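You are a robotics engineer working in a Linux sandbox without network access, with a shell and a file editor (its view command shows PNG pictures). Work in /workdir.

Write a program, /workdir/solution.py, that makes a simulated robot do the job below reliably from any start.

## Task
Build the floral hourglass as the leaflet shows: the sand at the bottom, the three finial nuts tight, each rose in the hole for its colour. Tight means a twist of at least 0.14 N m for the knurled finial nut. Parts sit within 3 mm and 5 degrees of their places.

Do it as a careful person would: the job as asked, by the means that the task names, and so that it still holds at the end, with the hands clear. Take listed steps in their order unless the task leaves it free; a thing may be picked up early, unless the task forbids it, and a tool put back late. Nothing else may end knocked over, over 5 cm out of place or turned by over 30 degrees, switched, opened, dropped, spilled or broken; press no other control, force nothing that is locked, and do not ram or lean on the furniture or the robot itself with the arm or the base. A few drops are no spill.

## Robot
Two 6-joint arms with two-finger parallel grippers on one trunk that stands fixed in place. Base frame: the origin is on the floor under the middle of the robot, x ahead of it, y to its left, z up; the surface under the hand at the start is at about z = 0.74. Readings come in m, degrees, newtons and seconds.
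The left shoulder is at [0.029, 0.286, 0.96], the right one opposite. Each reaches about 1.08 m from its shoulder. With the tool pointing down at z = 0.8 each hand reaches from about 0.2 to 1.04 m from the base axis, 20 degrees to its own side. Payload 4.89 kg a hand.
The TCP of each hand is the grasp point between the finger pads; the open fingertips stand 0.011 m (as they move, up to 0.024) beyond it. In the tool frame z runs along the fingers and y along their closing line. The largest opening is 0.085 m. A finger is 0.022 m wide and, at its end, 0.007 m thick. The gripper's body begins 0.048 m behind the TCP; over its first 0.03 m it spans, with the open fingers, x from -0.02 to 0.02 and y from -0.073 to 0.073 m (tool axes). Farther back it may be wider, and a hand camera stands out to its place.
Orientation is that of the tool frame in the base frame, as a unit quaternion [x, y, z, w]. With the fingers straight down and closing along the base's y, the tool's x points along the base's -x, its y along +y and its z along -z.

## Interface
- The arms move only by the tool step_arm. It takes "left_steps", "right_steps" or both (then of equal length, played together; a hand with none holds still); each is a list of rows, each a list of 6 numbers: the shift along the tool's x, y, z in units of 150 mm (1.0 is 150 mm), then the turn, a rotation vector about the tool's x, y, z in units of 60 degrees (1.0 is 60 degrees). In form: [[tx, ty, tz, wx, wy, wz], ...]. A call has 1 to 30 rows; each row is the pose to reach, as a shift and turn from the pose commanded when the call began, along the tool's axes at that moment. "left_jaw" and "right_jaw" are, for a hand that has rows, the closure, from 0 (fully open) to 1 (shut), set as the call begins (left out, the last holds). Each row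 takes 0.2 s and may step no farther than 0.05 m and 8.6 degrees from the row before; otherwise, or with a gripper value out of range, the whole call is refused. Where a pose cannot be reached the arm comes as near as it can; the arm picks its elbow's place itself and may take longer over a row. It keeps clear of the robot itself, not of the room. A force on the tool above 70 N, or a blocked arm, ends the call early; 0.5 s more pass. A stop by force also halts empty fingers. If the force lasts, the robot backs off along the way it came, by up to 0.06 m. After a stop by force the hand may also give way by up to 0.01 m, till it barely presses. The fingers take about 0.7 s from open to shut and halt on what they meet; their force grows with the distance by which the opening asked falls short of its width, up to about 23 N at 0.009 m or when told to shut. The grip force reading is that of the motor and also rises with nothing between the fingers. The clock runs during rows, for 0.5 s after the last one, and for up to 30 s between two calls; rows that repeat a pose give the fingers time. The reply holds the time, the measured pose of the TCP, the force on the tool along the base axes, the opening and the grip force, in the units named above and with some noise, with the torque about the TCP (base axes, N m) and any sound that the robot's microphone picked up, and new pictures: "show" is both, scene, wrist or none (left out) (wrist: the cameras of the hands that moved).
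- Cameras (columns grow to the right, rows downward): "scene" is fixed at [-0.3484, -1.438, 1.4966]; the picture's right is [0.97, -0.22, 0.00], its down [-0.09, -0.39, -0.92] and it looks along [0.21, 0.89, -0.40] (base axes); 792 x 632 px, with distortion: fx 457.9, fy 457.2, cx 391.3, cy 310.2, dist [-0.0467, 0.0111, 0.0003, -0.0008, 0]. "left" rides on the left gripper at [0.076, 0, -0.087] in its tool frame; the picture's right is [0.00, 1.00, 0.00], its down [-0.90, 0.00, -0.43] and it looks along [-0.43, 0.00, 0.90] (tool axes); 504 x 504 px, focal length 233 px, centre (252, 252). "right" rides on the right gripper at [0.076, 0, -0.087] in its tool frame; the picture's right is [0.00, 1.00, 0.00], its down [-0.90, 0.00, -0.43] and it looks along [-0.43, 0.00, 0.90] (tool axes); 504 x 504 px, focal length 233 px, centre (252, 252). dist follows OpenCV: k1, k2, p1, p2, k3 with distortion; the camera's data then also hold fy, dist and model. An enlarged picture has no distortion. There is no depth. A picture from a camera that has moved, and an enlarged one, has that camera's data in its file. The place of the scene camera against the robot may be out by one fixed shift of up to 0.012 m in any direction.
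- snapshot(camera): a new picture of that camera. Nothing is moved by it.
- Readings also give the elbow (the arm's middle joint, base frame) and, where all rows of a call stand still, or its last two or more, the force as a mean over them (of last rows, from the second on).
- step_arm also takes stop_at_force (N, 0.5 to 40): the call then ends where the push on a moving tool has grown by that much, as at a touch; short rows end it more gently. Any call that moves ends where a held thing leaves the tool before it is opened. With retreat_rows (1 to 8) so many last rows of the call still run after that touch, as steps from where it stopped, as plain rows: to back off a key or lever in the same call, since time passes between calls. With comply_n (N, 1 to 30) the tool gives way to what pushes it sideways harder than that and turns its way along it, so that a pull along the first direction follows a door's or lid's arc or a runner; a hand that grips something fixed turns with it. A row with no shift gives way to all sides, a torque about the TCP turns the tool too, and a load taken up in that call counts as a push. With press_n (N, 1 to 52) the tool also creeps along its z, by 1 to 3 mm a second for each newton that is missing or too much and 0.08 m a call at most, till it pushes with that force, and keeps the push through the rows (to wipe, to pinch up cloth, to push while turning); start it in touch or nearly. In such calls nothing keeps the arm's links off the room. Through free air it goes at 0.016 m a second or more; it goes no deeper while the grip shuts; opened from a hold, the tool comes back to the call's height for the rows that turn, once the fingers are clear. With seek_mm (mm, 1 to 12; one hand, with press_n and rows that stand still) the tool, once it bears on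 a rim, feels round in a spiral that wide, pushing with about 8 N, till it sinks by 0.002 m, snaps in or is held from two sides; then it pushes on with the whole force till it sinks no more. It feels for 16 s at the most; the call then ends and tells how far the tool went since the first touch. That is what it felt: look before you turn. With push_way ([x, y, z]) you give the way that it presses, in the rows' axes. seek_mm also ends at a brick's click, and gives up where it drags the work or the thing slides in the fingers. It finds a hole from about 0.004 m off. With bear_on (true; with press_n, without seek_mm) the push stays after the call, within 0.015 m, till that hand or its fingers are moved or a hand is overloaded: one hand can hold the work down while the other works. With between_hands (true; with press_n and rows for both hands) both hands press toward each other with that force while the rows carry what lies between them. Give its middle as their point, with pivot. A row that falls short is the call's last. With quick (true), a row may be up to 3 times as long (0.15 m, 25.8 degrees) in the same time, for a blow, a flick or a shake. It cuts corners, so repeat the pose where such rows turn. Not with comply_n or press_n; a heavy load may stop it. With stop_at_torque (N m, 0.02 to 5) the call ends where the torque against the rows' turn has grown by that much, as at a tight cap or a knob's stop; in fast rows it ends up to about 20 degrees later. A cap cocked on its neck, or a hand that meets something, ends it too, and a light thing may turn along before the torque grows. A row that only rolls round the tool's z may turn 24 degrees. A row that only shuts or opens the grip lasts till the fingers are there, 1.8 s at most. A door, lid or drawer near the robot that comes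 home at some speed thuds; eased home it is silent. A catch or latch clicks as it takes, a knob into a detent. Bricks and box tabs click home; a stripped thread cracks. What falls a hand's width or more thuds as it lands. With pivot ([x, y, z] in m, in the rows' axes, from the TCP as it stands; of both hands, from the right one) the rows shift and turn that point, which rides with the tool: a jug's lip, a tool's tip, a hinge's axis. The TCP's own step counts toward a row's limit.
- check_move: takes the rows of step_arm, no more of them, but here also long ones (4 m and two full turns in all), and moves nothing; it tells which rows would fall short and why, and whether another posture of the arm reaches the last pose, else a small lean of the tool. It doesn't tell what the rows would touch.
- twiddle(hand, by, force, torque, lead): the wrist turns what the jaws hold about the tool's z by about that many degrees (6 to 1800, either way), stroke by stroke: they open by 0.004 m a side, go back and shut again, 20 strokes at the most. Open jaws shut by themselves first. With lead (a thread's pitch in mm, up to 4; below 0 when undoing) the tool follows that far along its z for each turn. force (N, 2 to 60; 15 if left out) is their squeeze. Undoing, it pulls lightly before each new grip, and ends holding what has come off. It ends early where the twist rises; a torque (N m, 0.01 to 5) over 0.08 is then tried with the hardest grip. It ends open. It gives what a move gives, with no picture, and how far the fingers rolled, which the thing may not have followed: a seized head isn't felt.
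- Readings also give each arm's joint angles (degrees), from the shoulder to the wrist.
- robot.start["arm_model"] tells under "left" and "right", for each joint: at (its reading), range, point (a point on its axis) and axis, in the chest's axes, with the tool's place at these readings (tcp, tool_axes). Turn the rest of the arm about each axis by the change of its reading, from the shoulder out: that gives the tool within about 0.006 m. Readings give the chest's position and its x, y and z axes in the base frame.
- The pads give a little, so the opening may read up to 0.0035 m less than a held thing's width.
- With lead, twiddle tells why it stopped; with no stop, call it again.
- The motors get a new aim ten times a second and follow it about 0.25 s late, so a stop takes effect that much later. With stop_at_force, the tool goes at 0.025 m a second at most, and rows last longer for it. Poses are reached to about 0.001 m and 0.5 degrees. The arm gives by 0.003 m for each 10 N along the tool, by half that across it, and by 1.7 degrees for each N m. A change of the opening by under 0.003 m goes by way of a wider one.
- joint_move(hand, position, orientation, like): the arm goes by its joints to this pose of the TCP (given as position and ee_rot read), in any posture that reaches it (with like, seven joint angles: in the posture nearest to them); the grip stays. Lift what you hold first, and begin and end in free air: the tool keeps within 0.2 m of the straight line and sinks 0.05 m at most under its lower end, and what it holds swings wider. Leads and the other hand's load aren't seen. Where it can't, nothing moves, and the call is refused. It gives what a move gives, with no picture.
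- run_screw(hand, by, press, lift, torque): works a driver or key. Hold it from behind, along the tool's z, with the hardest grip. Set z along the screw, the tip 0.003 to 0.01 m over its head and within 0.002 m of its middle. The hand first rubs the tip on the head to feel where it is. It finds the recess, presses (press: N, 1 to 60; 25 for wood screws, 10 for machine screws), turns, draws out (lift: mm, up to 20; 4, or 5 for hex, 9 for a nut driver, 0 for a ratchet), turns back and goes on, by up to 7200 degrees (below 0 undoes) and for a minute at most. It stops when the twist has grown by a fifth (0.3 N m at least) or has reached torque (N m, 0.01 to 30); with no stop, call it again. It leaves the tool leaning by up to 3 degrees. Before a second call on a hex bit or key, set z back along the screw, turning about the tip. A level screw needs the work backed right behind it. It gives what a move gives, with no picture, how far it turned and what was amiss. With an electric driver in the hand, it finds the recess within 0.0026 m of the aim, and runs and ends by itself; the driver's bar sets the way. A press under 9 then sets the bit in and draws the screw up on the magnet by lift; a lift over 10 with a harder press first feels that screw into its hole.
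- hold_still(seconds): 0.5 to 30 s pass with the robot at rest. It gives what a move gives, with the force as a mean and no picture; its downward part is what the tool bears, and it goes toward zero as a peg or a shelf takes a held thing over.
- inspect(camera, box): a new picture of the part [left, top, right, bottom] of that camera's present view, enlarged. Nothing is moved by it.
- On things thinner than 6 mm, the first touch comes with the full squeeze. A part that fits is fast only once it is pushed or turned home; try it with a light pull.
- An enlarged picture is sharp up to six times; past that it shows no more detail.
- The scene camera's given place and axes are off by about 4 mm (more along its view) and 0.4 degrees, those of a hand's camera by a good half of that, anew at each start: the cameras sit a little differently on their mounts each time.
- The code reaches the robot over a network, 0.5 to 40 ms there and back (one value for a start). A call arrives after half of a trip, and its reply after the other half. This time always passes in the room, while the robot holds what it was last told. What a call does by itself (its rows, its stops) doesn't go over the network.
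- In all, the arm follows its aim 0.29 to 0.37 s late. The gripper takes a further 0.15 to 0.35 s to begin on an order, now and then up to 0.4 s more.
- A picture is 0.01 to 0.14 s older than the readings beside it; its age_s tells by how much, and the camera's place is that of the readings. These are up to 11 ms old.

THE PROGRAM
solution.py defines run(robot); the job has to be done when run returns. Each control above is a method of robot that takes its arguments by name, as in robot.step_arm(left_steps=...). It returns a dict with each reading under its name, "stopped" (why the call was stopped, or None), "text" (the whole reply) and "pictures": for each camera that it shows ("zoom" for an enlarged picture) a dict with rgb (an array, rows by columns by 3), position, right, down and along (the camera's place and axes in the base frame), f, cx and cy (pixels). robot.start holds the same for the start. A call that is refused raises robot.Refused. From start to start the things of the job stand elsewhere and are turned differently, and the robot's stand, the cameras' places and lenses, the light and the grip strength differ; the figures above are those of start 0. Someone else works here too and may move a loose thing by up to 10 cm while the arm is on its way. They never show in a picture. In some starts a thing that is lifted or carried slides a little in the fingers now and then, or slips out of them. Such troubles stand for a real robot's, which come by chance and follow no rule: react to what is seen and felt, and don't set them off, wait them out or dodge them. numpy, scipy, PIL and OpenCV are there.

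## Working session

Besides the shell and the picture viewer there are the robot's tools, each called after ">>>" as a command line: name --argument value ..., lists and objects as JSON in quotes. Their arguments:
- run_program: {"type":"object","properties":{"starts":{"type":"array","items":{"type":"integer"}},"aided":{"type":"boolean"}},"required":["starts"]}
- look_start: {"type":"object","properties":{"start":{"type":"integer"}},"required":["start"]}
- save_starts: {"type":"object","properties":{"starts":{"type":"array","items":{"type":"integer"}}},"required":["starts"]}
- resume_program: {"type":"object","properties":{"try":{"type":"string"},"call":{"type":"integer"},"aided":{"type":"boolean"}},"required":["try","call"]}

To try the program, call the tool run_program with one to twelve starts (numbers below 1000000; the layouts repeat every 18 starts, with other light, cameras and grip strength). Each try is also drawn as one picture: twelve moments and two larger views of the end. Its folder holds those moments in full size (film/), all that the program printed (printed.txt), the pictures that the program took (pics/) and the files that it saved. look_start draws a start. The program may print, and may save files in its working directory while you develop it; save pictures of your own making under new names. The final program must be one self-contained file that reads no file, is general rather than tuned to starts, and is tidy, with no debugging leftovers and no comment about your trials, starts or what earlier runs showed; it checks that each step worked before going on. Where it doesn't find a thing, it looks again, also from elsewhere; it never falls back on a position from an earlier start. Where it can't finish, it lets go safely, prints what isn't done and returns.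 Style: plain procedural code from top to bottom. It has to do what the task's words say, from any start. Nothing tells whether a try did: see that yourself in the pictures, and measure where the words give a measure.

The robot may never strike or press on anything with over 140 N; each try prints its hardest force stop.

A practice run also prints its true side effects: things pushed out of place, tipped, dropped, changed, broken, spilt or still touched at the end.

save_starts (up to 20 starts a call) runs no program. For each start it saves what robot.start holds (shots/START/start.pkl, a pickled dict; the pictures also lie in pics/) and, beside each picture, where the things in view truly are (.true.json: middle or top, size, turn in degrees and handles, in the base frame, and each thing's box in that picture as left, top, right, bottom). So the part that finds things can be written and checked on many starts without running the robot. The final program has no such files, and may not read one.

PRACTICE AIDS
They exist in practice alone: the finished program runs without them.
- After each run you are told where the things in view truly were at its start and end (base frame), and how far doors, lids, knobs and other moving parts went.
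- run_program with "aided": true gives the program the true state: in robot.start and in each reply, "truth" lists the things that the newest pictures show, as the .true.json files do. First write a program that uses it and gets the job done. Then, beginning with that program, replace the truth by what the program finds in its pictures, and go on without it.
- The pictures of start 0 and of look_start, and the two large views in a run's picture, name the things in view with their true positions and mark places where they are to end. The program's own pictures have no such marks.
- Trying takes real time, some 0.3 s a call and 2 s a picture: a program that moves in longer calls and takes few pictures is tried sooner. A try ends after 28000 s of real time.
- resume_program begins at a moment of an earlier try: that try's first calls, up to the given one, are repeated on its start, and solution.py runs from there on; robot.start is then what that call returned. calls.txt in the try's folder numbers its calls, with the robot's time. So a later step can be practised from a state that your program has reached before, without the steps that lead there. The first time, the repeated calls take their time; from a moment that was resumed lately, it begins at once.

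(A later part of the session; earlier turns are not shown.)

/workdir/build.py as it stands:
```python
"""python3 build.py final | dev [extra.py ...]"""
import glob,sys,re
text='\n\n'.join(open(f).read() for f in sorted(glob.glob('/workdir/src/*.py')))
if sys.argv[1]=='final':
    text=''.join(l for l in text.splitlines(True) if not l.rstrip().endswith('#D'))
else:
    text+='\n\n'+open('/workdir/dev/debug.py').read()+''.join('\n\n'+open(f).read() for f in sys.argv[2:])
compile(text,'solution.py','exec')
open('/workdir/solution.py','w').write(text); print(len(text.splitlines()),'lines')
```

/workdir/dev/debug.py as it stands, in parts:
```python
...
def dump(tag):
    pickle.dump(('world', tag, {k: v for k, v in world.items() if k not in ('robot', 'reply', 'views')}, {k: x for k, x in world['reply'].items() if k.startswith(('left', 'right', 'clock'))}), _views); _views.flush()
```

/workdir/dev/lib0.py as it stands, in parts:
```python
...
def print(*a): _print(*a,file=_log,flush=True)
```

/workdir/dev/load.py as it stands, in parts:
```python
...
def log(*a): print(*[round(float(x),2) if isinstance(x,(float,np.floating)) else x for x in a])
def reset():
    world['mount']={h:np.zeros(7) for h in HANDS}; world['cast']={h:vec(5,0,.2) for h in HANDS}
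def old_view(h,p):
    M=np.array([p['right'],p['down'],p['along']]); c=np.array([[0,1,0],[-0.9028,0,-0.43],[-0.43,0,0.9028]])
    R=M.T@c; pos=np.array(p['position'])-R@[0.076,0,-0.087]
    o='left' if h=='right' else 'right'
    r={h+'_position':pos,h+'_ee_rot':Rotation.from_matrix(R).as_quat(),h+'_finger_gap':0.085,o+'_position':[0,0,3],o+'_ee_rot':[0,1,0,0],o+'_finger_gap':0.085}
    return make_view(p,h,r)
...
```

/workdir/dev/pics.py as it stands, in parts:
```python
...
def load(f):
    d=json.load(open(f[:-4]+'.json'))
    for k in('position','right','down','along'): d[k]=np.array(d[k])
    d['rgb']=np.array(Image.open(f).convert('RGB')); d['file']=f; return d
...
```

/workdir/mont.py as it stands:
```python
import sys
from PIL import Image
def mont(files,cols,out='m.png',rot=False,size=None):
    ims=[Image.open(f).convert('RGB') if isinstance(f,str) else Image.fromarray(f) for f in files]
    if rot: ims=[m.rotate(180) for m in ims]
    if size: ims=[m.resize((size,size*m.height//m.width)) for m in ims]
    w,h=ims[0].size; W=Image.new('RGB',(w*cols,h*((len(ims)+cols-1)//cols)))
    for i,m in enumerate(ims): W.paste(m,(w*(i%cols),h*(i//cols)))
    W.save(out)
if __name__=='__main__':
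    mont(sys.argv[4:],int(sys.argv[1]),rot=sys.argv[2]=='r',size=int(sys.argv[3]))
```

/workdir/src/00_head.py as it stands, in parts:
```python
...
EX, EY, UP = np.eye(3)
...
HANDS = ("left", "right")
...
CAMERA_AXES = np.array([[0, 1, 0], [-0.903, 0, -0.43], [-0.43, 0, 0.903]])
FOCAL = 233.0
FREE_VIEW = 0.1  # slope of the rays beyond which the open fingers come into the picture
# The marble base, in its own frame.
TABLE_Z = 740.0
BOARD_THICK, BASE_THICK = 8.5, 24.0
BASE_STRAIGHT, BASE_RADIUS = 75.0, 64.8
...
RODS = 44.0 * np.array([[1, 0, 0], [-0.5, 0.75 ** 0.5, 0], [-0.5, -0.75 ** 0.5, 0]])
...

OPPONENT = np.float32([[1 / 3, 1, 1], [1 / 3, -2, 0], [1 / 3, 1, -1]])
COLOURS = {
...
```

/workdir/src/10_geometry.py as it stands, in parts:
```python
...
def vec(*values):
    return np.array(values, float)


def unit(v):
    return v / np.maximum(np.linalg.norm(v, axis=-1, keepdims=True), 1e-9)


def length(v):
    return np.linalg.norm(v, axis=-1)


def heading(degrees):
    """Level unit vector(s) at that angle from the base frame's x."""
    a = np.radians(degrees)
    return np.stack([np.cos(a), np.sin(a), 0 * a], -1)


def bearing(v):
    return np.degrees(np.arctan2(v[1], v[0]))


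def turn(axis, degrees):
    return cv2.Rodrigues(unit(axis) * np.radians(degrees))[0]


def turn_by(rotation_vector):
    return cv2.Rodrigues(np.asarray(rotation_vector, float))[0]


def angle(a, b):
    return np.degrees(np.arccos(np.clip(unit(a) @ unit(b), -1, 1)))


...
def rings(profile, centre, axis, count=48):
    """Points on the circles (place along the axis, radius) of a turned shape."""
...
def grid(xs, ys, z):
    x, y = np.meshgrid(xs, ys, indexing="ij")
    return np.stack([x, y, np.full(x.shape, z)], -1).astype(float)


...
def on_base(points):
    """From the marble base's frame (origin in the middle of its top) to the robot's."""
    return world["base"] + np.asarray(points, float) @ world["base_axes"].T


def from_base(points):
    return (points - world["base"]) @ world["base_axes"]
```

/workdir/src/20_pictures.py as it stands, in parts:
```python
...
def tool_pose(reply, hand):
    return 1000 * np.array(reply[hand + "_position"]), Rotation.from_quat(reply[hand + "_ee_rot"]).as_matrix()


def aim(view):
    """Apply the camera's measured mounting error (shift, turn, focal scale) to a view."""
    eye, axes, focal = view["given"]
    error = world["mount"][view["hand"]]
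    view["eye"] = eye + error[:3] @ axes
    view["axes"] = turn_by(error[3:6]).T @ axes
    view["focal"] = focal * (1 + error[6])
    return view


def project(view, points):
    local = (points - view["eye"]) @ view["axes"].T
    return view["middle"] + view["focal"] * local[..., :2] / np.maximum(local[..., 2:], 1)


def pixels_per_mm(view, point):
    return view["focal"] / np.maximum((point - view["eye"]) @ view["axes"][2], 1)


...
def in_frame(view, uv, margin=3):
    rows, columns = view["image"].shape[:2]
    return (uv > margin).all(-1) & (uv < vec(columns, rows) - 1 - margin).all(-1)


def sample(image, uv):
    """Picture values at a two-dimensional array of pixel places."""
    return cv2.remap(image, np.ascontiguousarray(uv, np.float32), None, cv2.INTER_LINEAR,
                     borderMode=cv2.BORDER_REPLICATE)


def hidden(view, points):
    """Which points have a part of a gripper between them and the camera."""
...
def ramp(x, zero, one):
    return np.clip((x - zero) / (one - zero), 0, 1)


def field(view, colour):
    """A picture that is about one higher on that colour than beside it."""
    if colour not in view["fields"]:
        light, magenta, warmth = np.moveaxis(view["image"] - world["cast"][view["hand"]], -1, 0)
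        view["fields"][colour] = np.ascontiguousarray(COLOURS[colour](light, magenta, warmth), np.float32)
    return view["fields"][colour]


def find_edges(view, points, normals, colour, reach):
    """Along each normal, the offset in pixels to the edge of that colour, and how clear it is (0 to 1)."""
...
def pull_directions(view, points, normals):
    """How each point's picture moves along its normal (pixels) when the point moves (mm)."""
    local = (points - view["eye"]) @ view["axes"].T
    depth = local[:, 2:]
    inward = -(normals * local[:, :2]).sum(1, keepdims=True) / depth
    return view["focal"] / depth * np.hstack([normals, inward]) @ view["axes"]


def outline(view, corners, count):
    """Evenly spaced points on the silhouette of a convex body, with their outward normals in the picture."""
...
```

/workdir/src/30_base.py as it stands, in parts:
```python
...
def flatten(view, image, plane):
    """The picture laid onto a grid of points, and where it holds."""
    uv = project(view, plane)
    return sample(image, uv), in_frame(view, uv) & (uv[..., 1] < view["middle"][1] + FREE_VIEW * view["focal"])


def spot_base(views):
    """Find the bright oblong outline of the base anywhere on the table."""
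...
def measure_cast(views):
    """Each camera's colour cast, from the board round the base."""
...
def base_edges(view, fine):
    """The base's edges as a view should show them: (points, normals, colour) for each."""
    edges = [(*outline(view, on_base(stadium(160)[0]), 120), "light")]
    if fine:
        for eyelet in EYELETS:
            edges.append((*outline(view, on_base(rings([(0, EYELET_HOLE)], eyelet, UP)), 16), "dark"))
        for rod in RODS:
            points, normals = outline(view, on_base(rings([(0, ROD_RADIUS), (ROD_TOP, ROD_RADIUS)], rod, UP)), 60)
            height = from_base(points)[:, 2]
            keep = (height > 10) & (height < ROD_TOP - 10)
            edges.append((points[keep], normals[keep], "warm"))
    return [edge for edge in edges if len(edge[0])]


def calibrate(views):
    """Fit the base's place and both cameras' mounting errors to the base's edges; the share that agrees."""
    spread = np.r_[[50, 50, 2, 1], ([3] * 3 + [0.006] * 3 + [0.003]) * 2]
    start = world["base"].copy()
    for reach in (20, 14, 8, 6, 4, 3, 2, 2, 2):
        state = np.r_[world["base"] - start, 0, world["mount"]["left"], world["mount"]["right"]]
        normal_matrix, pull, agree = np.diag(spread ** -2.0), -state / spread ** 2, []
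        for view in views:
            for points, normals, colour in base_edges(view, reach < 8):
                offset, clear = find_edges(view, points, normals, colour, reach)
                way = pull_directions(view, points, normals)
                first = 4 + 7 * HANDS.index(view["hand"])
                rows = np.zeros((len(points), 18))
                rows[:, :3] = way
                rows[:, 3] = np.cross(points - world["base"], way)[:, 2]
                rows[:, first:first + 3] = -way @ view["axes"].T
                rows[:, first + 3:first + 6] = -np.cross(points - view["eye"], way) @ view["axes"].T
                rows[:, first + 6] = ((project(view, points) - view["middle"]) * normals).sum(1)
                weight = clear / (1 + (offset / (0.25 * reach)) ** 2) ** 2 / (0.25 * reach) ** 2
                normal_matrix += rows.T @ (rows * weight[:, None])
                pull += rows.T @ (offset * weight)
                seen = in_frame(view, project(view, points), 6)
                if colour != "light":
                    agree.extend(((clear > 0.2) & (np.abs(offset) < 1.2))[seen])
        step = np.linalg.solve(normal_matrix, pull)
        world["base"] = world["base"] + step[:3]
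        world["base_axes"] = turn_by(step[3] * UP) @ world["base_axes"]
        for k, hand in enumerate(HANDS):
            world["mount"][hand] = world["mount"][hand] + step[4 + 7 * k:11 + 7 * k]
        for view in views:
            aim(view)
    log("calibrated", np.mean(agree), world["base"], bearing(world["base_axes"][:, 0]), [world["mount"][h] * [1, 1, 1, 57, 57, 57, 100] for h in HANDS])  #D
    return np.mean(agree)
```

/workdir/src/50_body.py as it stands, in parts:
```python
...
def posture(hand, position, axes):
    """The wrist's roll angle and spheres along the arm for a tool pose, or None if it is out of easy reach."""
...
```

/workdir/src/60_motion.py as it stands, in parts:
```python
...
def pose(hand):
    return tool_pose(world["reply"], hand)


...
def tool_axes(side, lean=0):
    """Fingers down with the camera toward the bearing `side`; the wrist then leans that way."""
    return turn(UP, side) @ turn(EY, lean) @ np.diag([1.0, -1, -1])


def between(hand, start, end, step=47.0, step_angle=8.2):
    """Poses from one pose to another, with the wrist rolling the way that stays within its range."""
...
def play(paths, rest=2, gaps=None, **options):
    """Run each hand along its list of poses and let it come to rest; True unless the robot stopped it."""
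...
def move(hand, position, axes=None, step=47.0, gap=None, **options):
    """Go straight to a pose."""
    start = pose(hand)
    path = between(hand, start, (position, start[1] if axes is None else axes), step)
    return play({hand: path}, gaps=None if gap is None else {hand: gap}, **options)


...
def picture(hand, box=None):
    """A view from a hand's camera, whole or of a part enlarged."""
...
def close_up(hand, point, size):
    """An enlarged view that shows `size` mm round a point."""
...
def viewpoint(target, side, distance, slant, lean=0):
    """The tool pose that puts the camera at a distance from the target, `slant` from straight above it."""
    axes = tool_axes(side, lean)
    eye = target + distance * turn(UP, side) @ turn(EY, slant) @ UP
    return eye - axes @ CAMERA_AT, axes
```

View /workdir/m.png

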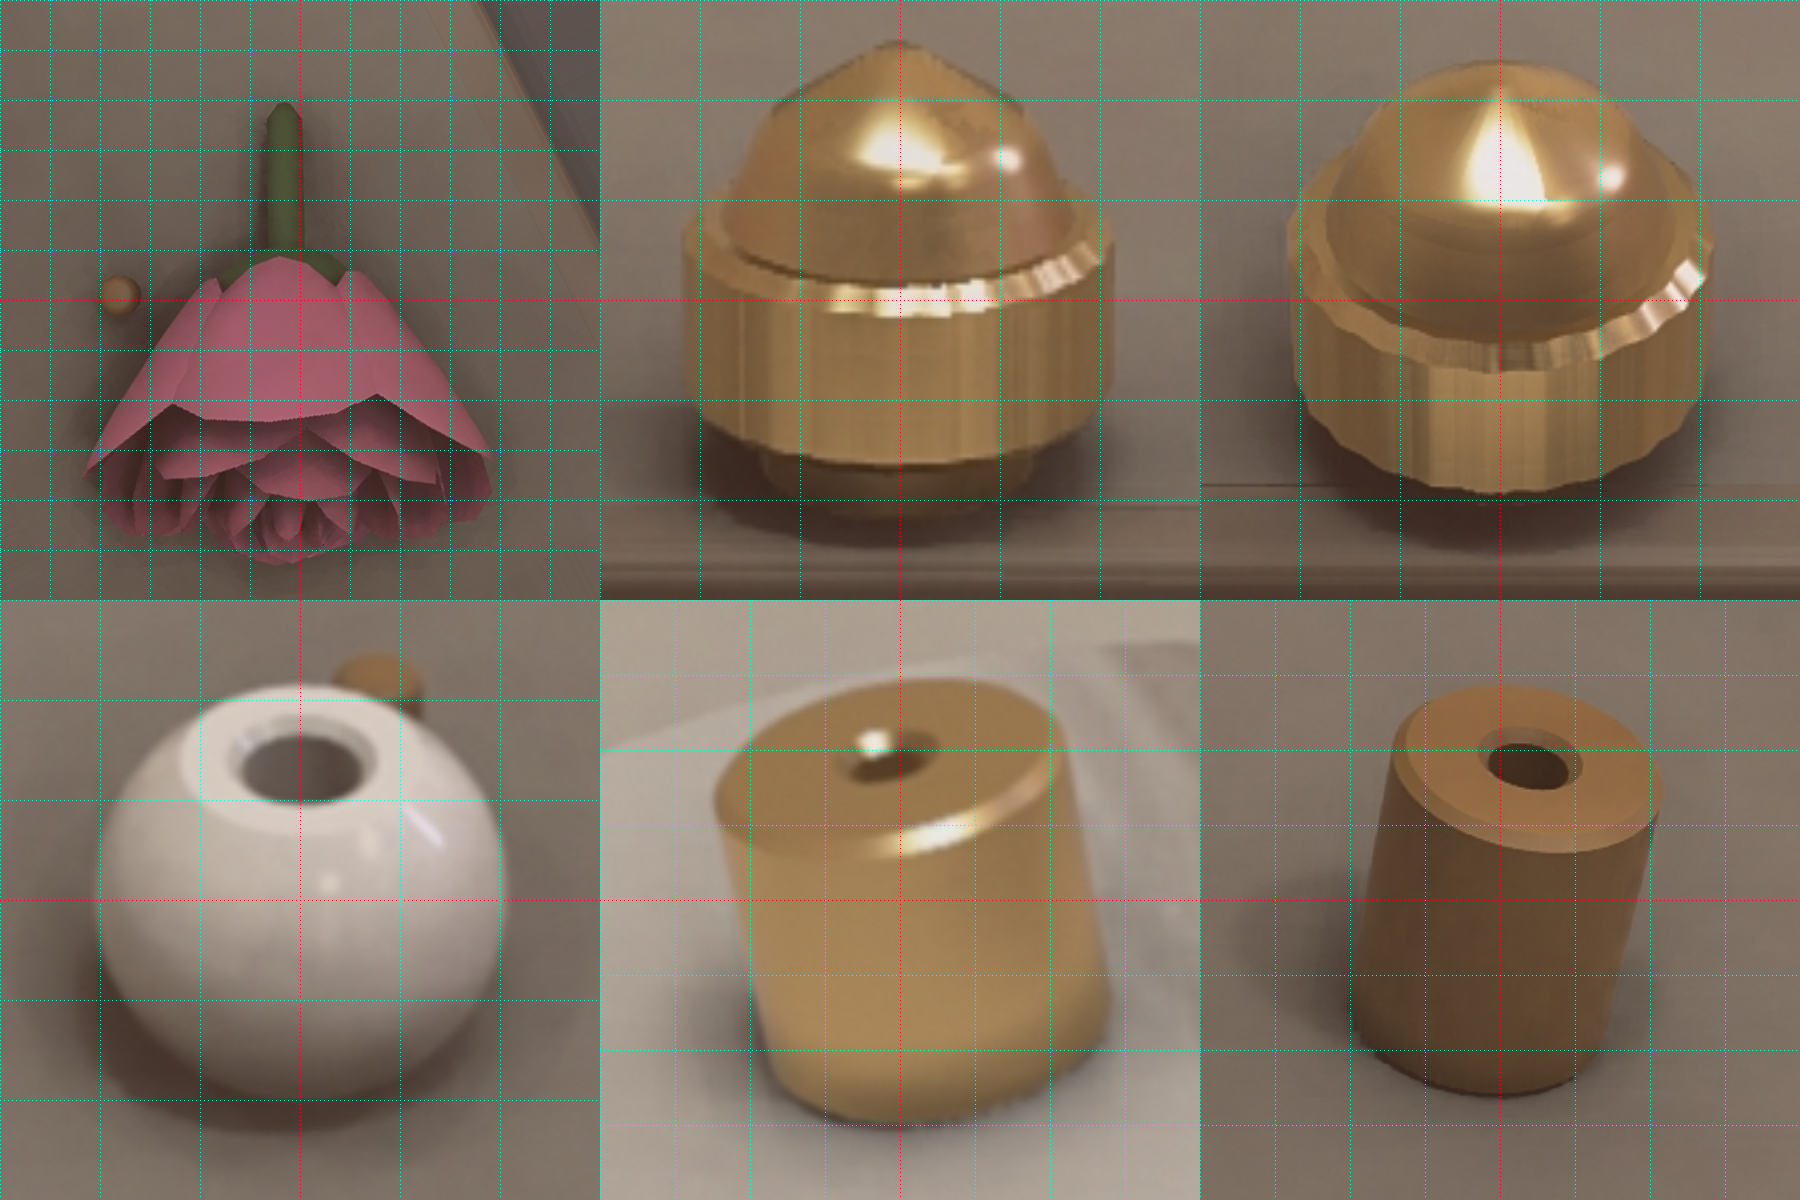

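```bash
cd /workdir/src; python3 - <<'E'
s=open('00_head.py').read()
s=s[:s.index('OPPONENT')]+'''# The parts, as turned shapes: pieces of one colour, each a list of (place along the axis, radius).
STEM = [(-24.5, 0.6), (-22.5, 1.8), (-6, 1.8)]
BLOOM = [(-4, 6.5), (3, 12), (10, 16.5), (16, 19.5), (19, 17.5), (24, 6)]
ROSES = ("pink", "cream", "orange")
SHAPES = {
    "glass": [("sand", [(-50.5, 21.5), (-48.5, 23.5), (-33, 23.5), (-20, 1)])],
    "cup": [("brass", [(-5, 29), (4.3, 29), (5, 28.3)])],
    "sleeve": [("mauve", [(-22.5, 6.8), (22.5, 6.8)])],
    "bead": [("pearl", [(s, (10.3 ** 2 - s * s) ** 0.5) for s in np.linspace(-8.4, 8.4, 11)])],
    "plate": [("marble", [(-14, 57), (-13, 58), (-9, 58), (-8, 57)]), ("brass", [(-8, 12), (13, 12), (14, 11)])],
    "nut": [("brass", [(-11, 7), (-7, 10.9), (1.2, 10.9), (7.1, 6.4), (11.2, 0.5)])],
    "holder": [("wood", [(-11.5, 9), (10.5, 9), (11.5, 8)])],
    "pin": [("wood", [(-6.5, 2.2), (6.5, 2.2)])],
    "stub": [("wood", [(-2, 2.0), (2, 2.0)])],
    **{rose: [(rose, BLOOM), ("green", STEM)] for rose in ROSES},
}
BORES = {"sleeve": (22.1, 3.1), "bead": (8.0, 3.1), "holder": (11.0, 2.7), "plate": (13.2, 2.3)}
PLATE_TOP, PLATE_HOLE = -8.0, 3.3
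GLASS_BODY = [(-52, 23), (-50, 25), (-25, 25), (0, 6), (25, 25), (50, 25), (52, 23)]
RESTING_TILTS = {"glass": (0, 42, 58, 90, 180), "sleeve": (0, 90), "bead": (0, 90), "nut": (0, 90, 135),
                 **dict.fromkeys(ROSES, (65, 180))}
REVERSIBLE = ("sleeve", "bead")

# Colours, from lightness, magenta and warmth (logarithmic, against the board).
OPPONENT = np.float32([[1 / 3, 1, 1], [1 / 3, -2, 0], [1 / 3, 1, -1]])
COLOURS = {
    "light": lambda l, m, w: l / 0.2,
    "dark": lambda l, m, w: -l / 0.3,
    "warm": lambda l, m, w: (w - m) / 0.2,
    "pearl": lambda l, m, w: l / 0.3 - w / 0.15,
    "marble": lambda l, m, w: l / 0.3 - w / 0.15,
    "pink": lambda l, m, w: ramp(m, 0.25, 0.45),
    "sand": lambda l, m, w: ramp(m, 0.1, 0.24) * ramp(m, 0.55, 0.42),
    "mauve": lambda l, m, w: ramp(m, 0.06, 0.14) * ramp(m, 0.4, 0.3) * ramp(w, 0.4, 0.3),
    "orange": lambda l, m, w: ramp(w + m, 0.28, 0.42) * ramp(m, 0.35, 0.25) * ramp(w, 0.25, 0.35),
    "cream": lambda l, m, w: ramp(m, -0.02, -0.055) * ramp(m, -0.22, -0.15) * ramp(w, 0.24, 0.17),
    "green": lambda l, m, w: ramp(m + 0.3 * w, -0.08, -0.18),
    "brass": lambda l, m, w: ramp(w, 0.08, 0.22) * ramp(m + 0.14 * w, 0, -0.035) * ramp(m + w, -0.05, 0.05),
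    "wood": lambda l, m, w: ramp(w, 0.08, 0.18) * ramp(m + 0.14 * w, -0.06, -0.025) * ramp(m, 0.07, 0.03),
}

world = {}  # the robot, its last readings and all that has been found out about the scene
'''
open('00_head.py','w').write(s)

s=open('20_pictures.py').read()
s=s.replace('''    return 1000 * np.array(reply[hand + "_position"]), Rotation''','''    position = 1000 * np.array(reply[hand + "_position"]) + world["mount"][hand][7:]
    return position, Rotation''')
s=s.replace('''mounting error (shift, turn, focal scale) to''','''errors (shift, turn, focal scale, the arm's own offset) to''')
s=s.replace('eye + error[:3] @ axes','eye + error[:3] @ axes + error[7:]')
open('20_pictures.py','w').write(s)

s=open('30_base.py').read()
s=s.replace('([3] * 3 + [0.006] * 3 + [0.003]) * 2','[2, 2, 4, 0.005, 0.005, 0.005, 0.003, 0.5, 0.5, 0.5] * 2')
s=s.replace('4 + 7 * HANDS','4 + 10 * HANDS').replace('(len(points), 18)','(len(points), 24)').replace('step[4 + 7 * k:11 + 7 * k]','step[4 + 10 * k:14 + 10 * k]')
s=s.replace('''                weight = clear / (1''','''                rows[:, first + 7:first + 10] = -way
                weight = clear / (1''')
s=s.replace('''    return [edge for edge in edges if len(edge[0])]''','''    return visible(view, edges)''')
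s=s.replace('''                seen = in_frame(view, project(view, points), 6)
''','').replace('agree.extend(((clear > 0.2) & (np.abs(offset) < 1.2))[seen])','agree.extend((clear > 0.2) & (np.abs(offset) < 1.2))')
open('30_base.py','w').write(s)
s=open('../dev/load.py').read().replace('np.zeros(7)','np.zeros(10)'); open('../dev/load.py','w').write(s)
E
cat >> 20_pictures.py <<'E'


def visible(view, edges):
    """Of edges (points, normals, colour), the stretches inside the picture and not behind a gripper."""
    points = np.vstack([edge[0] for edge in edges])
    keep = in_frame(view, project(view, points), 6) & ~hidden(view, points)
    keeps = np.split(keep, np.cumsum([len(edge[0]) for edge in edges]))
    return [(p[k], n[k], colour) for (p, n, colour), k in zip(edges, keeps) if k.any()]
E
cat > 40_parts.py <<'E'
# ---------------------------------------------------------------- fitting a part to pictures

def make_part(kind, centre, tilt=0, side=0):
    """A part whose axis (the last of its axes) leans by `tilt` toward the bearing `side`."""
    return {"kind": kind, "centre": centre, "axes": turn(UP, side) @ turn(EY, tilt)}


def axis_of(part):
    return part["axes"][:, 2]


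def body(kind):
    """The profile of all of a part that can be touched."""
    return GLASS_BODY if kind == "glass" else sorted(sum((profile for _, profile in SHAPES[kind]), []))


def hull_points(part):
    return rings(body(part["kind"]), part["centre"], axis_of(part), 24)


def part_edges(view, part, count=40):
    """The edges that a view should show of a part: (points, normals, colour) for each."""
    kind, centre, axis = part["kind"], part["centre"], axis_of(part)
    facing = unit(view["eye"] - centre) @ axis
    pieces = sorted(SHAPES[kind], key=lambda piece: -facing * piece[1][0][0])
    edges = [(*outline(view, rings(profile, centre, axis), count), colour) for colour, profile in pieces]
    if len(edges) == 2:
        (front, outward, _), (points, normals, colour) = edges
        beyond = ((project(view, points)[:, None] - project(view, front)) * outward).sum(-1).max(1) > 0
        edges[1] = points[beyond], normals[beyond], colour
    if kind in ROSES:
        for k, (points, normals, colour) in enumerate(edges):
            place = (points - centre) @ axis
            keep = place < -9 if colour == "green" else place > -3
            edges[k] = points[keep], normals[keep], colour
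    if kind in BORES and (abs(facing) if kind in REVERSIBLE else facing) > 0.55:
        place, radius = BORES[kind]
        edges.append((*outline(view, rings([(place * np.sign(facing), radius)], centre, axis), count // 3), "dark"))
    if kind == "plate" and part.get("holes"):
        for rod in RODS:
            hole = rings([(PLATE_TOP, PLATE_HOLE)], centre + part["axes"] @ rod, axis)
            edges.append((*outline(view, hole, count // 3), "dark"))
    return visible(view, edges)


def agreement(views, part, shifts=np.zeros((1, 3)), band=1.2):
    """How well the views show the part (1 at best) at each shift: its colour just inside its edges, not outside."""
    scores = []
    for view in views:
        edges = part_edges(view, part)
        if sum(len(edge[0]) for edge in edges) < 12:
            continue
        scale = pixels_per_mm(view, part["centre"])
        moved = (project(view, part["centre"] + shifts) - project(view, part["centre"]))[:, None]
        drops = []
        for points, normals, colour in edges:
            width = 3 if colour in ROSES else min(band, 1.8) if colour in ("green", "dark") else band
            uv, out = project(view, points) + moved, normals * max(width * scale, 1.8)
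            drops.append(np.clip(sample(field(view, colour), uv - out) - sample(field(view, colour), uv + out), -1, 1))
        scores.append(np.hstack(drops).mean(1))
    if not scores:
        return np.zeros(len(shifts))
    return np.sort(scores, 0)[len(scores) // 3:].mean(0)


def refine(views, part, reach, place_spread=(5, 5, 5), turn_spread=(10, 10, 10), frame=np.eye(3)):
    """Move a part onto the edges in the views. The spreads say how far it may be off along and about `frame`."""
    stiffness = np.zeros((6, 6))
    stiffness[:3, :3] = frame @ np.diag(np.asarray(place_spread, float) ** -2) @ frame.T
    stiffness[3:, 3:] = frame @ np.diag(np.radians(turn_spread) ** -2) @ frame.T
    total = np.zeros(6)
    for span in np.geomspace(reach, 0.6, 6):
        normal_matrix, pull = stiffness.copy(), -stiffness @ total
        for view in views:
            scale = pixels_per_mm(view, part["centre"])
            for points, normals, colour in part_edges(view, part, 60):
                pixels = int(max(2, scale * max(span, 3 if colour in ROSES else 0)) + 0.5)
                offset, clear = find_edges(view, points, normals, colour, pixels)
                way = pull_directions(view, points, normals)
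                rows = np.hstack([way, np.cross(points - part["centre"], way)])
                weight = clear / (1 + (offset / (0.6 * pixels)) ** 2) ** 2 / (0.6 * pixels) ** 2
                normal_matrix += rows.T @ (rows * weight[:, None])
                pull += rows.T @ (offset * weight)
        step = np.linalg.solve(normal_matrix, pull)
        total += step
        part = dict(part, centre=part["centre"] + step[:3], axes=turn_by(step[3:]) @ part["axes"])
    return dict(part, score=agreement(views, part)[0])


def shift_grid(reach, step, heights=(0,)):
    run = np.arange(-reach, reach + step / 2, step)
    return np.vstack([grid(run, run, z).reshape(-1, 3) for z in heights])


def best_guess(views, guesses, shifts, band):
    """Of several guesses at a part, each at all shifts, the one that the views show best."""
    scores = np.array([agreement(views, guess, shifts, band) for guess in guesses])
    k, j = np.unravel_index(scores.argmax(), scores.shape)
    return dict(guesses[k], centre=guesses[k]["centre"] + shifts[j], score=scores[k, j])


def turn_to_holes(views, plate):
    """Turn the plate about its axis until its three holes are where the views show them."""
    guesses = [dict(plate, holes=True, axes=plate["axes"] @ turn(UP, a)) for a in range(-60, 60, 3)]
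    return refine(views, best_guess(views, guesses, np.zeros((1, 3)), 2), 2, turn_spread=(0.3, 0.3, 10))


def fit_resting(views, kind, spot):
    """The best fit of a part that rests with the middle of its coloured piece near a spot, or None."""
    views = [view for view in views if in_frame(view, project(view, spot), 10) and not hidden(view, spot[None])[0]]
    if len(views) < 2:
        return None
    views = sorted(views, key=lambda view: angle(view["eye"] - spot, UP))[:4]
    middle = np.mean([place for place, _ in SHAPES[kind][-1 if kind == "plate" else 0][1]])
    shifts = shift_grid(12, 2, (-4, 0, 4, 10) if kind in ("cup", "plate") else (-4, 0, 4))
    fits = []
    for tilt in RESTING_TILTS.get(kind, (0,)):
        guesses = []
        for side in range(0, 180 if kind in REVERSIBLE else 360, 15) if tilt % 180 else (0,):
            guess = make_part(kind, spot, tilt, side)
            lift = ground(spot[None])[0] - hull_points(guess)[:, 2].min()
            guesses.append(dict(guess, centre=spot - middle * axis_of(guess) * vec(1, 1, 0) + lift * UP))
        guess = best_guess(views, guesses, shifts, 2.2)
        if guess["score"] > 0.3:
            fit = refine(views, guess, 4, turn_spread=(10, 10, 10) if tilt % 180 else (0.3, 0.3, 1))
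            fits.append(turn_to_holes(views, fit) if kind == "plate" else fit)
            if fit["score"] > 0.85:
                break
    return max(fits, key=lambda fit: fit["score"], default=None)


def likely_spots(views, kind, plane):
    """Places in a grid of ground points where the views agree on a part's colour, the likeliest first."""
    colour, profile = SHAPES[kind][-1 if kind == "plate" else 0]
    radius = max(r for _, r in profile)
    best = 0
    for height in {"sleeve": (7, 22), "plate": (20, 32), "glass": (14, 24, 90), "cup": (8, 18), "bead": (10, 15),
                   "stub": (3,), "pin": (7,)}.get(kind, (12,)):
        total, count = 0, 0
        for view in views:
            value, valid = flatten(view, field(view, colour), plane + height * UP)
            if kind == "bead":
                value = roundness(value, radius / CELL)
            total, count = total + value * valid, count + valid
        best = np.maximum(best, cv2.GaussianBlur(total / np.maximum(count, 2), (0, 0), radius / CELL / 2.5 if kind != "bead" else 0.5))
    peaks = (best == ndimage.maximum_filter(best, int(max(1.5 * radius, 10) / CELL) | 1)) & (best > 0.35)
    return (plane + 12 * UP)[peaks][np.argsort(-best[peaks])]


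def roundness(image, radius):
    """For each pixel, whether a disc of that radius round it is lighter than its surroundings on all sides."""
    drops = []
    for x, y, _ in heading(np.arange(0, 360, 30.0)):
        inside, outside = (np.roll(image, (round(x * r), round(y * r)), (0, 1)) for r in (0.65 * radius, 1.15 * radius))
        drops.append(np.clip(inside - outside, -1, 0.6) / 0.6)
    return np.sort(drops, 0)[:6].mean(0)
E
cat > 45_scene.py <<'E'
# ---------------------------------------------------------------- the scene

def ground(points):
    """The height of the table, the board or the marble base under each point."""
    local = from_base(points)
    on_marble = np.hypot(local[..., 0], np.maximum(np.abs(local[..., 1]) - BASE_STRAIGHT, 0)) < BASE_RADIUS + 1
    low, high = world["board"]
    on_board = (local[..., :2] > low).all(-1) & (local[..., :2] < high).all(-1)
    return world["base"][2] - np.where(on_marble, 0, np.where(on_board, BASE_THICK, BASE_THICK + BOARD_THICK))


def ground_grid(low, high):
    """Points on the ground over a rectangle of the base's frame."""
    plane = on_base(grid(np.arange(low[0], high[0], CELL), np.arange(low[1], high[1], CELL), 0))
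    plane[..., 2] = ground(plane)
    return plane


def find_board(views):
    """The rectangle of the board under the base: where its warm rim ends on each side."""
    xs, ys = np.arange(-300, 300, CELL), np.arange(-600, 600, CELL)
    total, count = 0, 0
    for view in views:
        value, valid = flatten(view, field(view, "warm"), on_base(grid(xs, ys, -BASE_THICK)))
        total, count = total + np.clip(value, -0.4, 0.1) * valid, count + valid
    warm = total / np.maximum(count, 1)
    limits = []
    for run, profile, own in ((xs, np.median(warm[:, np.abs(ys) < 300], 1), BASE_RADIUS),
                              (ys, np.median(warm[np.abs(xs) < 100], 0), BASE_STRAIGHT + BASE_RADIUS)):
        cool = ndimage.binary_opening(profile < -0.2, np.ones(int(30 / CELL))) & (np.abs(run) > own + 15)
        limits.append((run[cool & (run < 0)].max(initial=run[0]), run[cool & (run > 0)].min(initial=run[-1])))
    world["board"] = np.array(limits).T
    log("board", world["board"].ravel())  #D
E
sed -i 's/^TABLE_Z = 740.0/TABLE_Z = 740.0\nCELL = 1.5  # of the maps of the table/' 00_head.py
cd ..; cat >> dev/load.py <<'E'
def draw(v,parts,box=None,scale=1):
    im=cv2.resize(v['rgb'],None,fx=scale,fy=scale,interpolation=cv2.INTER_CUBIC)
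    for p in parts:
        for pts,n,c in part_edges(v,p,60):
            for a in (project(v,pts)+.5)*scale-.5:
                x,y=np.int32(a.round()); im[y,x]=(0,255,255)
    return im
def crop(v,p,size=160):
    c=project(v,p['centre']); r=pixels_per_mm(v,p['centre'])*(length(hull_points(p)-p['centre']).max()+5); s=size/2/r
    g=(np.arange(size)-size/2)/s; im=sample(v['rgb'],np.dstack(np.meshgrid(g,g))+c).copy()
    for pts,n,_ in part_edges(v,p,60):
        for a in (project(v,pts)-c)*s+size/2:
            x,y=np.clip(np.int32(a.round()),0,size-1); im[y,x]=(0,255,255)
    return im
def desc(p): return '%s(%.1f,%.1f,%.1f t%.0f/%.0f s%.2f)'%(p['kind'],*p['centre'],angle(axis_of(p),UP),bearing(axis_of(p)),p.get('score',0))
KIND={'sand glass':'glass','brass top cup':'cup','fluted pillar sleeve':'sleeve','large pearl bead':'bead','marble top plate':'plate','pink silk rose head':'pink','cream silk rose head':'cream','orange silk rose head':'orange','knurled finial nut':'nut'}
E
cat > /tmp/a.py <<'E'
exec(open('/workdir/dev/load.py').read())
for s in map(int,sys.argv[1:]):
    d=pickle.load(open(f'runs/007_start{s}/data.pkl','rb')); reset()
    spot_base([old_view(*x) for x in d['wide'][::2]]); C=[old_view(*x) for x in d['cal']]; S=[old_view(*x) for x in d['survey']]; measure_cast(C+S); calibrate(C+S)
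    find_board(S); plane=ground_grid((-260,-520),(250,540))
    for kind in SHAPES:
        t=time.time(); sp=likely_spots(S,kind,plane); t1=time.time()
        F=[fit_resting(S,kind,p) for p in sp[:20]]
        F=sorted([f for f in F if f],key=lambda f:-f['score'])
        T=[np.array(x['centre'])*1000 for x in d['truth'] if KIND[x['name']]==kind]
        print(kind,len(sp),'%.1f %.1f'%(t1-t,time.time()-t1),' '.join('%.2f/t%.0f'%(f['score'],angle(axis_of(f),UP))+(':%.1f'%min(length(f['centre']-x) for x in T) if T else '') for f in F))
E
python3 /tmp/a.py 18 20
```

```text
base 0.97 [677.  -51.  772.5]Traceback (most recent call last):
  File "/tmp/a.py", line 4, in <module>
    spot_base([old_view(*x) for x in d['wide'][::2]]); C=[old_view(*x) for x in d['cal']]; S=[old_view(*x) for x in d['survey']]; measure_cast(C+S); calibrate(C+S)
                                                                                                                                                     ~~~~~~~~~^^^^^
  File "/workdir/src/30_base.py", line 93, in calibrate
    log("calibrated", np.mean(agree), world["base"], bearing(world["base_axes"][:, 0]), [world["mount"][h] * [1, 1, 1, 57, 57, 57, 100] for h in HANDS])  #D
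                                                                                         ~~~~~~~~~~~~~~~~~~^~~~~~~~~~~~~~~~~~~~~~~~~~~~
ValueError: operands could not be broadcast together with shapes (10,) (7,) 
```

```bash
cd /workdir; sed -i 's/57, 57, 57, 100\]/57, 57, 57, 100, 1, 1, 1]/' src/30_base.py; export OMP_NUM_THREADS=1 OPENBLAS_NUM_THREADS=1; python3 /tmp/a.py 18 20 | cut -c1-250
```

```text
base 0.97 [677.  -51.  772.5]
calibrated 0.96 [677.86 -49.96 771.98] 0.01 [array([-0.14, -0.74,  2.65, -0.08, -0.21,  0.4 , -0.04,  0.46, -0.32,  0.65]), array([-0.48, -1.55, -1.32, -0.12, -0.1 ,  0.39,  0.07, -0.46,  0.32, -0.62])]
board [-181.5 -411.   121.5  411. ]
glass 6 0.5 0.7 0.97/t55:4.2 0.35/t59:558.3
cup 2 0.3 0.0 0.85/t0:0.5
sleeve 20 0.3 0.6 0.89/t0:0.3 0.89/t0:0.5 0.84/t0:0.4 0.82/t0:0.4 0.80/t0:0.6 0.37/t0:319.1
bead 6 0.6 0.2 0.57/t85:462.9 0.56/t0:3.5 0.48/t90:464.2 0.36/t0:371.5 0.26/t93:514.3
plate 6 0.3 0.4 0.96/t0:0.1
nut 6 0.2 1.0 0.63/t93 0.59/t144 0.40/t94 0.37/t96 0.36/t83 0.30/t84
holder 17 0.2 0.2 0.99/t0 0.98/t0 0.98/t0 0.97/t0 0.96/t0
pin 148 0.1 0.3 1.00/t0 0.99/t0 0.99/t0 0.99/t0 0.99/t0 0.77/t0 0.68/t0 0.47/t0 0.43/t0 0.42/t0 0.41/t0 0.40/t0 0.39/t0 0.35/t0 0.33/t0 0.31/t0 0.31/t0 0.27/t0 0.26/t0
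stub 238 0.1 0.4 0.40/t0 0.40/t0 0.40/t0 0.40/t0 0.40/t0 0.39/t0 0.39/t0 0.39/t0 0.38/t0 0.38/t0 0.38/t0 0.37/t0 0.37/t0 0.37/t0 0.37/t0 0.37/t0 0.36/t0 0.35/t0 0.33/t0 0.29/t0
pink 5 0.2 0.5 0.99/t80:0.8 0.98/t64:0.3
cream 4 0.2 0.5 0.96/t77:0.6 0.89/t64:1.3
orange 1 0.2 0.1 0.69/t180
base 0.96 [677.  -51.  772.5]
calibrated 0.97 [677.79 -50.3  772.13] -0.03 [array([ 1.97,  1.19, -0.45,  0.15,  0.19, -0.16,  0.05, -0.31, -0.18,  0.22]), array([-0.77,  1.2 ,  1.76,  0.19,  0.06, -0.11, -0.31,  0.31,  0.18, -0.2 ])]
board [-181.5 -411.   121.5  411. ]
glass 5 0.4 0.6 0.97/t39:3.1 0.37/t60:557.4
cup 2 0.3 0.0 0.86/t0:1.1
sleeve 26 0.3 0.6 0.94/t0:0.6 0.91/t0:0.6 0.85/t0:0.6 0.84/t0:0.9 0.80/t0:0.8 0.69/t0:0.4 0.37/t0:431.8 0.33/t94:182.6 0.32/t87:178.8
bead 6 0.5 0.3 1.00/t0:0.7 0.69/t90:4.2 0.53/t90:455.6 0.50/t88:314.3 0.48/t85:65.6 0.47/t89:88.6
plate 6 0.3 0.4 0.95/t0:0.7
nut 6 0.1 0.9 0.72/t94 0.55/t84 0.42/t89 0.37/t84 0.33/t84
holder 18 0.2 0.2 1.00/t0 0.99/t0 0.97/t0 0.95/t0 0.94/t0
pin 117 0.1 0.3 1.00/t0 1.00/t0 1.00/t0 0.99/t0 0.99/t0 0.72/t0 0.72/t0 0.42/t0 0.42/t0 0.40/t0 0.40/t0 0.40/t0 0.39/t0 0.39/t0 0.37/t0 0.36/t0 0.34/t0 0.30/t0
stub 254 0.1 0.3 1.00/t0 0.98/t0 0.86/t0 0.85/t0 0.85/t0 0.84/t0 0.81/t0 0.46/t0 0.43/t0 0.43/t0 0.40/t0 0.39/t0 0.37/t0 0.35/t0 0.35/t0 0.34/t0 0.34/t0 0.27/t0
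pink 5 0.2 0.5 0.98/t65:1.6 0.97/t64:1.0
cream 5 0.2 0.4 0.97/t77:2.0 0.81/t75:5.0
orange 1 0.2 0.2 0.75/t180
```

```bash
cd /workdir; cat >> src/60_motion.py <<'E'


def roll(hand, degrees, **options):
    """Turn the tool about its own axis only."""
    position, axes = pose(hand)
    count = int(abs(degrees) / 23.5) + 1
    return play({hand: [(position, axes @ turn(UP, degrees * (k + 1) / count)) for k in range(count)]}, **options)


def within_reach(hand, position, axes):
    """The pose, drawn level toward the shoulder as far as the arm needs."""
    back = unit((world["shoulder"][hand] - position) * vec(1, 1, 0))
    for by in range(0, 400, 10):
        if posture(hand, position + by * back, axes):
            return position + by * back, axes
    return position, axes


def move_both(poses):
    """Take both hands to poses high over the table."""
    if not play({hand: between(hand, pose(hand), within_reach(hand, *to)) for hand, to in zip(HANDS, poses)}):
        raise RuntimeError("an arm met something high over the table")
E
cat > src/70_survey.py <<'E'
# ---------------------------------------------------------------- taking stock

def begin(robot):
    start = robot.start
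    chest = np.array(start["chest position"])
    world.clear()
    world.update(robot=robot, reply=start, parts=[], placed=[], fixed=np.zeros((0, 4)),
                 shoulder={hand: 1000 * (chest + start["arm_model"][hand]["point"][0]) for hand in HANDS},
                 mount={hand: np.zeros(10) for hand in HANDS}, cast={hand: vec(5, 0, 0.2) for hand in HANDS})


def find_base():
    """Look down from high up, from one place after another, until the base is seen."""
    views = []
    for x, y in ((620, 0), (450, 0), (760, 0), (620, 180), (620, -180)):
        move_both([(vec(x, y + side * 220, TABLE_Z + 400), tool_axes(180, 10)) for side in (1, -1)])
        views += [picture(hand) for hand in HANDS]
        if spot_base(views):
            return
    raise RuntimeError("the marble base is not to be seen")


def scan_table():
    """Views of the whole work area from a grid of places above it."""
    views = []
    for row, x in enumerate((-170, -60, 50)):
        for y in (-170, 0, 170)[::1 - 2 * (row % 2)]:
            move_both([viewpoint(world["base"] + vec(x, y + side * 255, 0), 180, 410, 0, 4 * row) for side in (1, -1)])
            views += [picture(hand, SURVEY_BOX) for hand in HANDS]
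    return views


def scan_surroundings():
    """For each hand, three views from places close together of what stands behind and beside the board."""
    triples = {hand: [] for hand in HANDS}
    for x, y in ((-20, 30), (-20, -30), (-80, -30)):
        move_both([viewpoint(world["base"] + vec(x, y + side * 270, 0), 180, 410, 0, 28) for side in (1, -1)])
        for hand in HANDS:
            triples[hand].append(picture(hand))
    return list(triples.values())


def watch_post(hand, distance=420):
    """Where an idle hand waits: on its own side, with all three rods in view between its fingers."""
    return viewpoint(world["base"] + 80 * UP, 120 if hand == "left" else -120, distance, 65, 20)


def scan_base():
    """Near views of the base from many sides, by each hand in turn."""
    views = []
    for hand, sign in zip(HANDS, (1, -1)):
        middle = world["base"] + 40 * UP
        over = viewpoint(middle, 180 + sign * 100, 250, 18)
        move_both([over if h == hand else watch_post(h) for h in HANDS])
        for k in range(3):
            if k:
                roll(hand, sign * 115)
            views.append(close_up(hand, middle, 220))
        move(hand, *viewpoint(middle, sign * 100, 280, 45, 30))
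        views.append(close_up(hand, middle, 220))
        move(hand, *watch_post(hand))
        views.append(close_up(hand, middle, 220))
    return views
E
sed -i 's/^FOCAL = 233.0/FOCAL = 233.0\nSURVEY_BOX = (112, 0, 392, 280)/' src/00_head.py
cat > dev/x_scan.py <<'E'
def run(robot):
    begin(robot); find_base(); scan_table(); scan_surroundings(); scan_base()
    B=world['base']
    move('left',*within_reach('left',*viewpoint(B+vec(220,60,60),180,330,55,40))); close_up('left',B+vec(220,60,60),400); close_up('left',B+vec(220,-20,10),220)
    dump('end')
E
python3 build.py dev dev/x_scan.py
```

```text
899 lines
```

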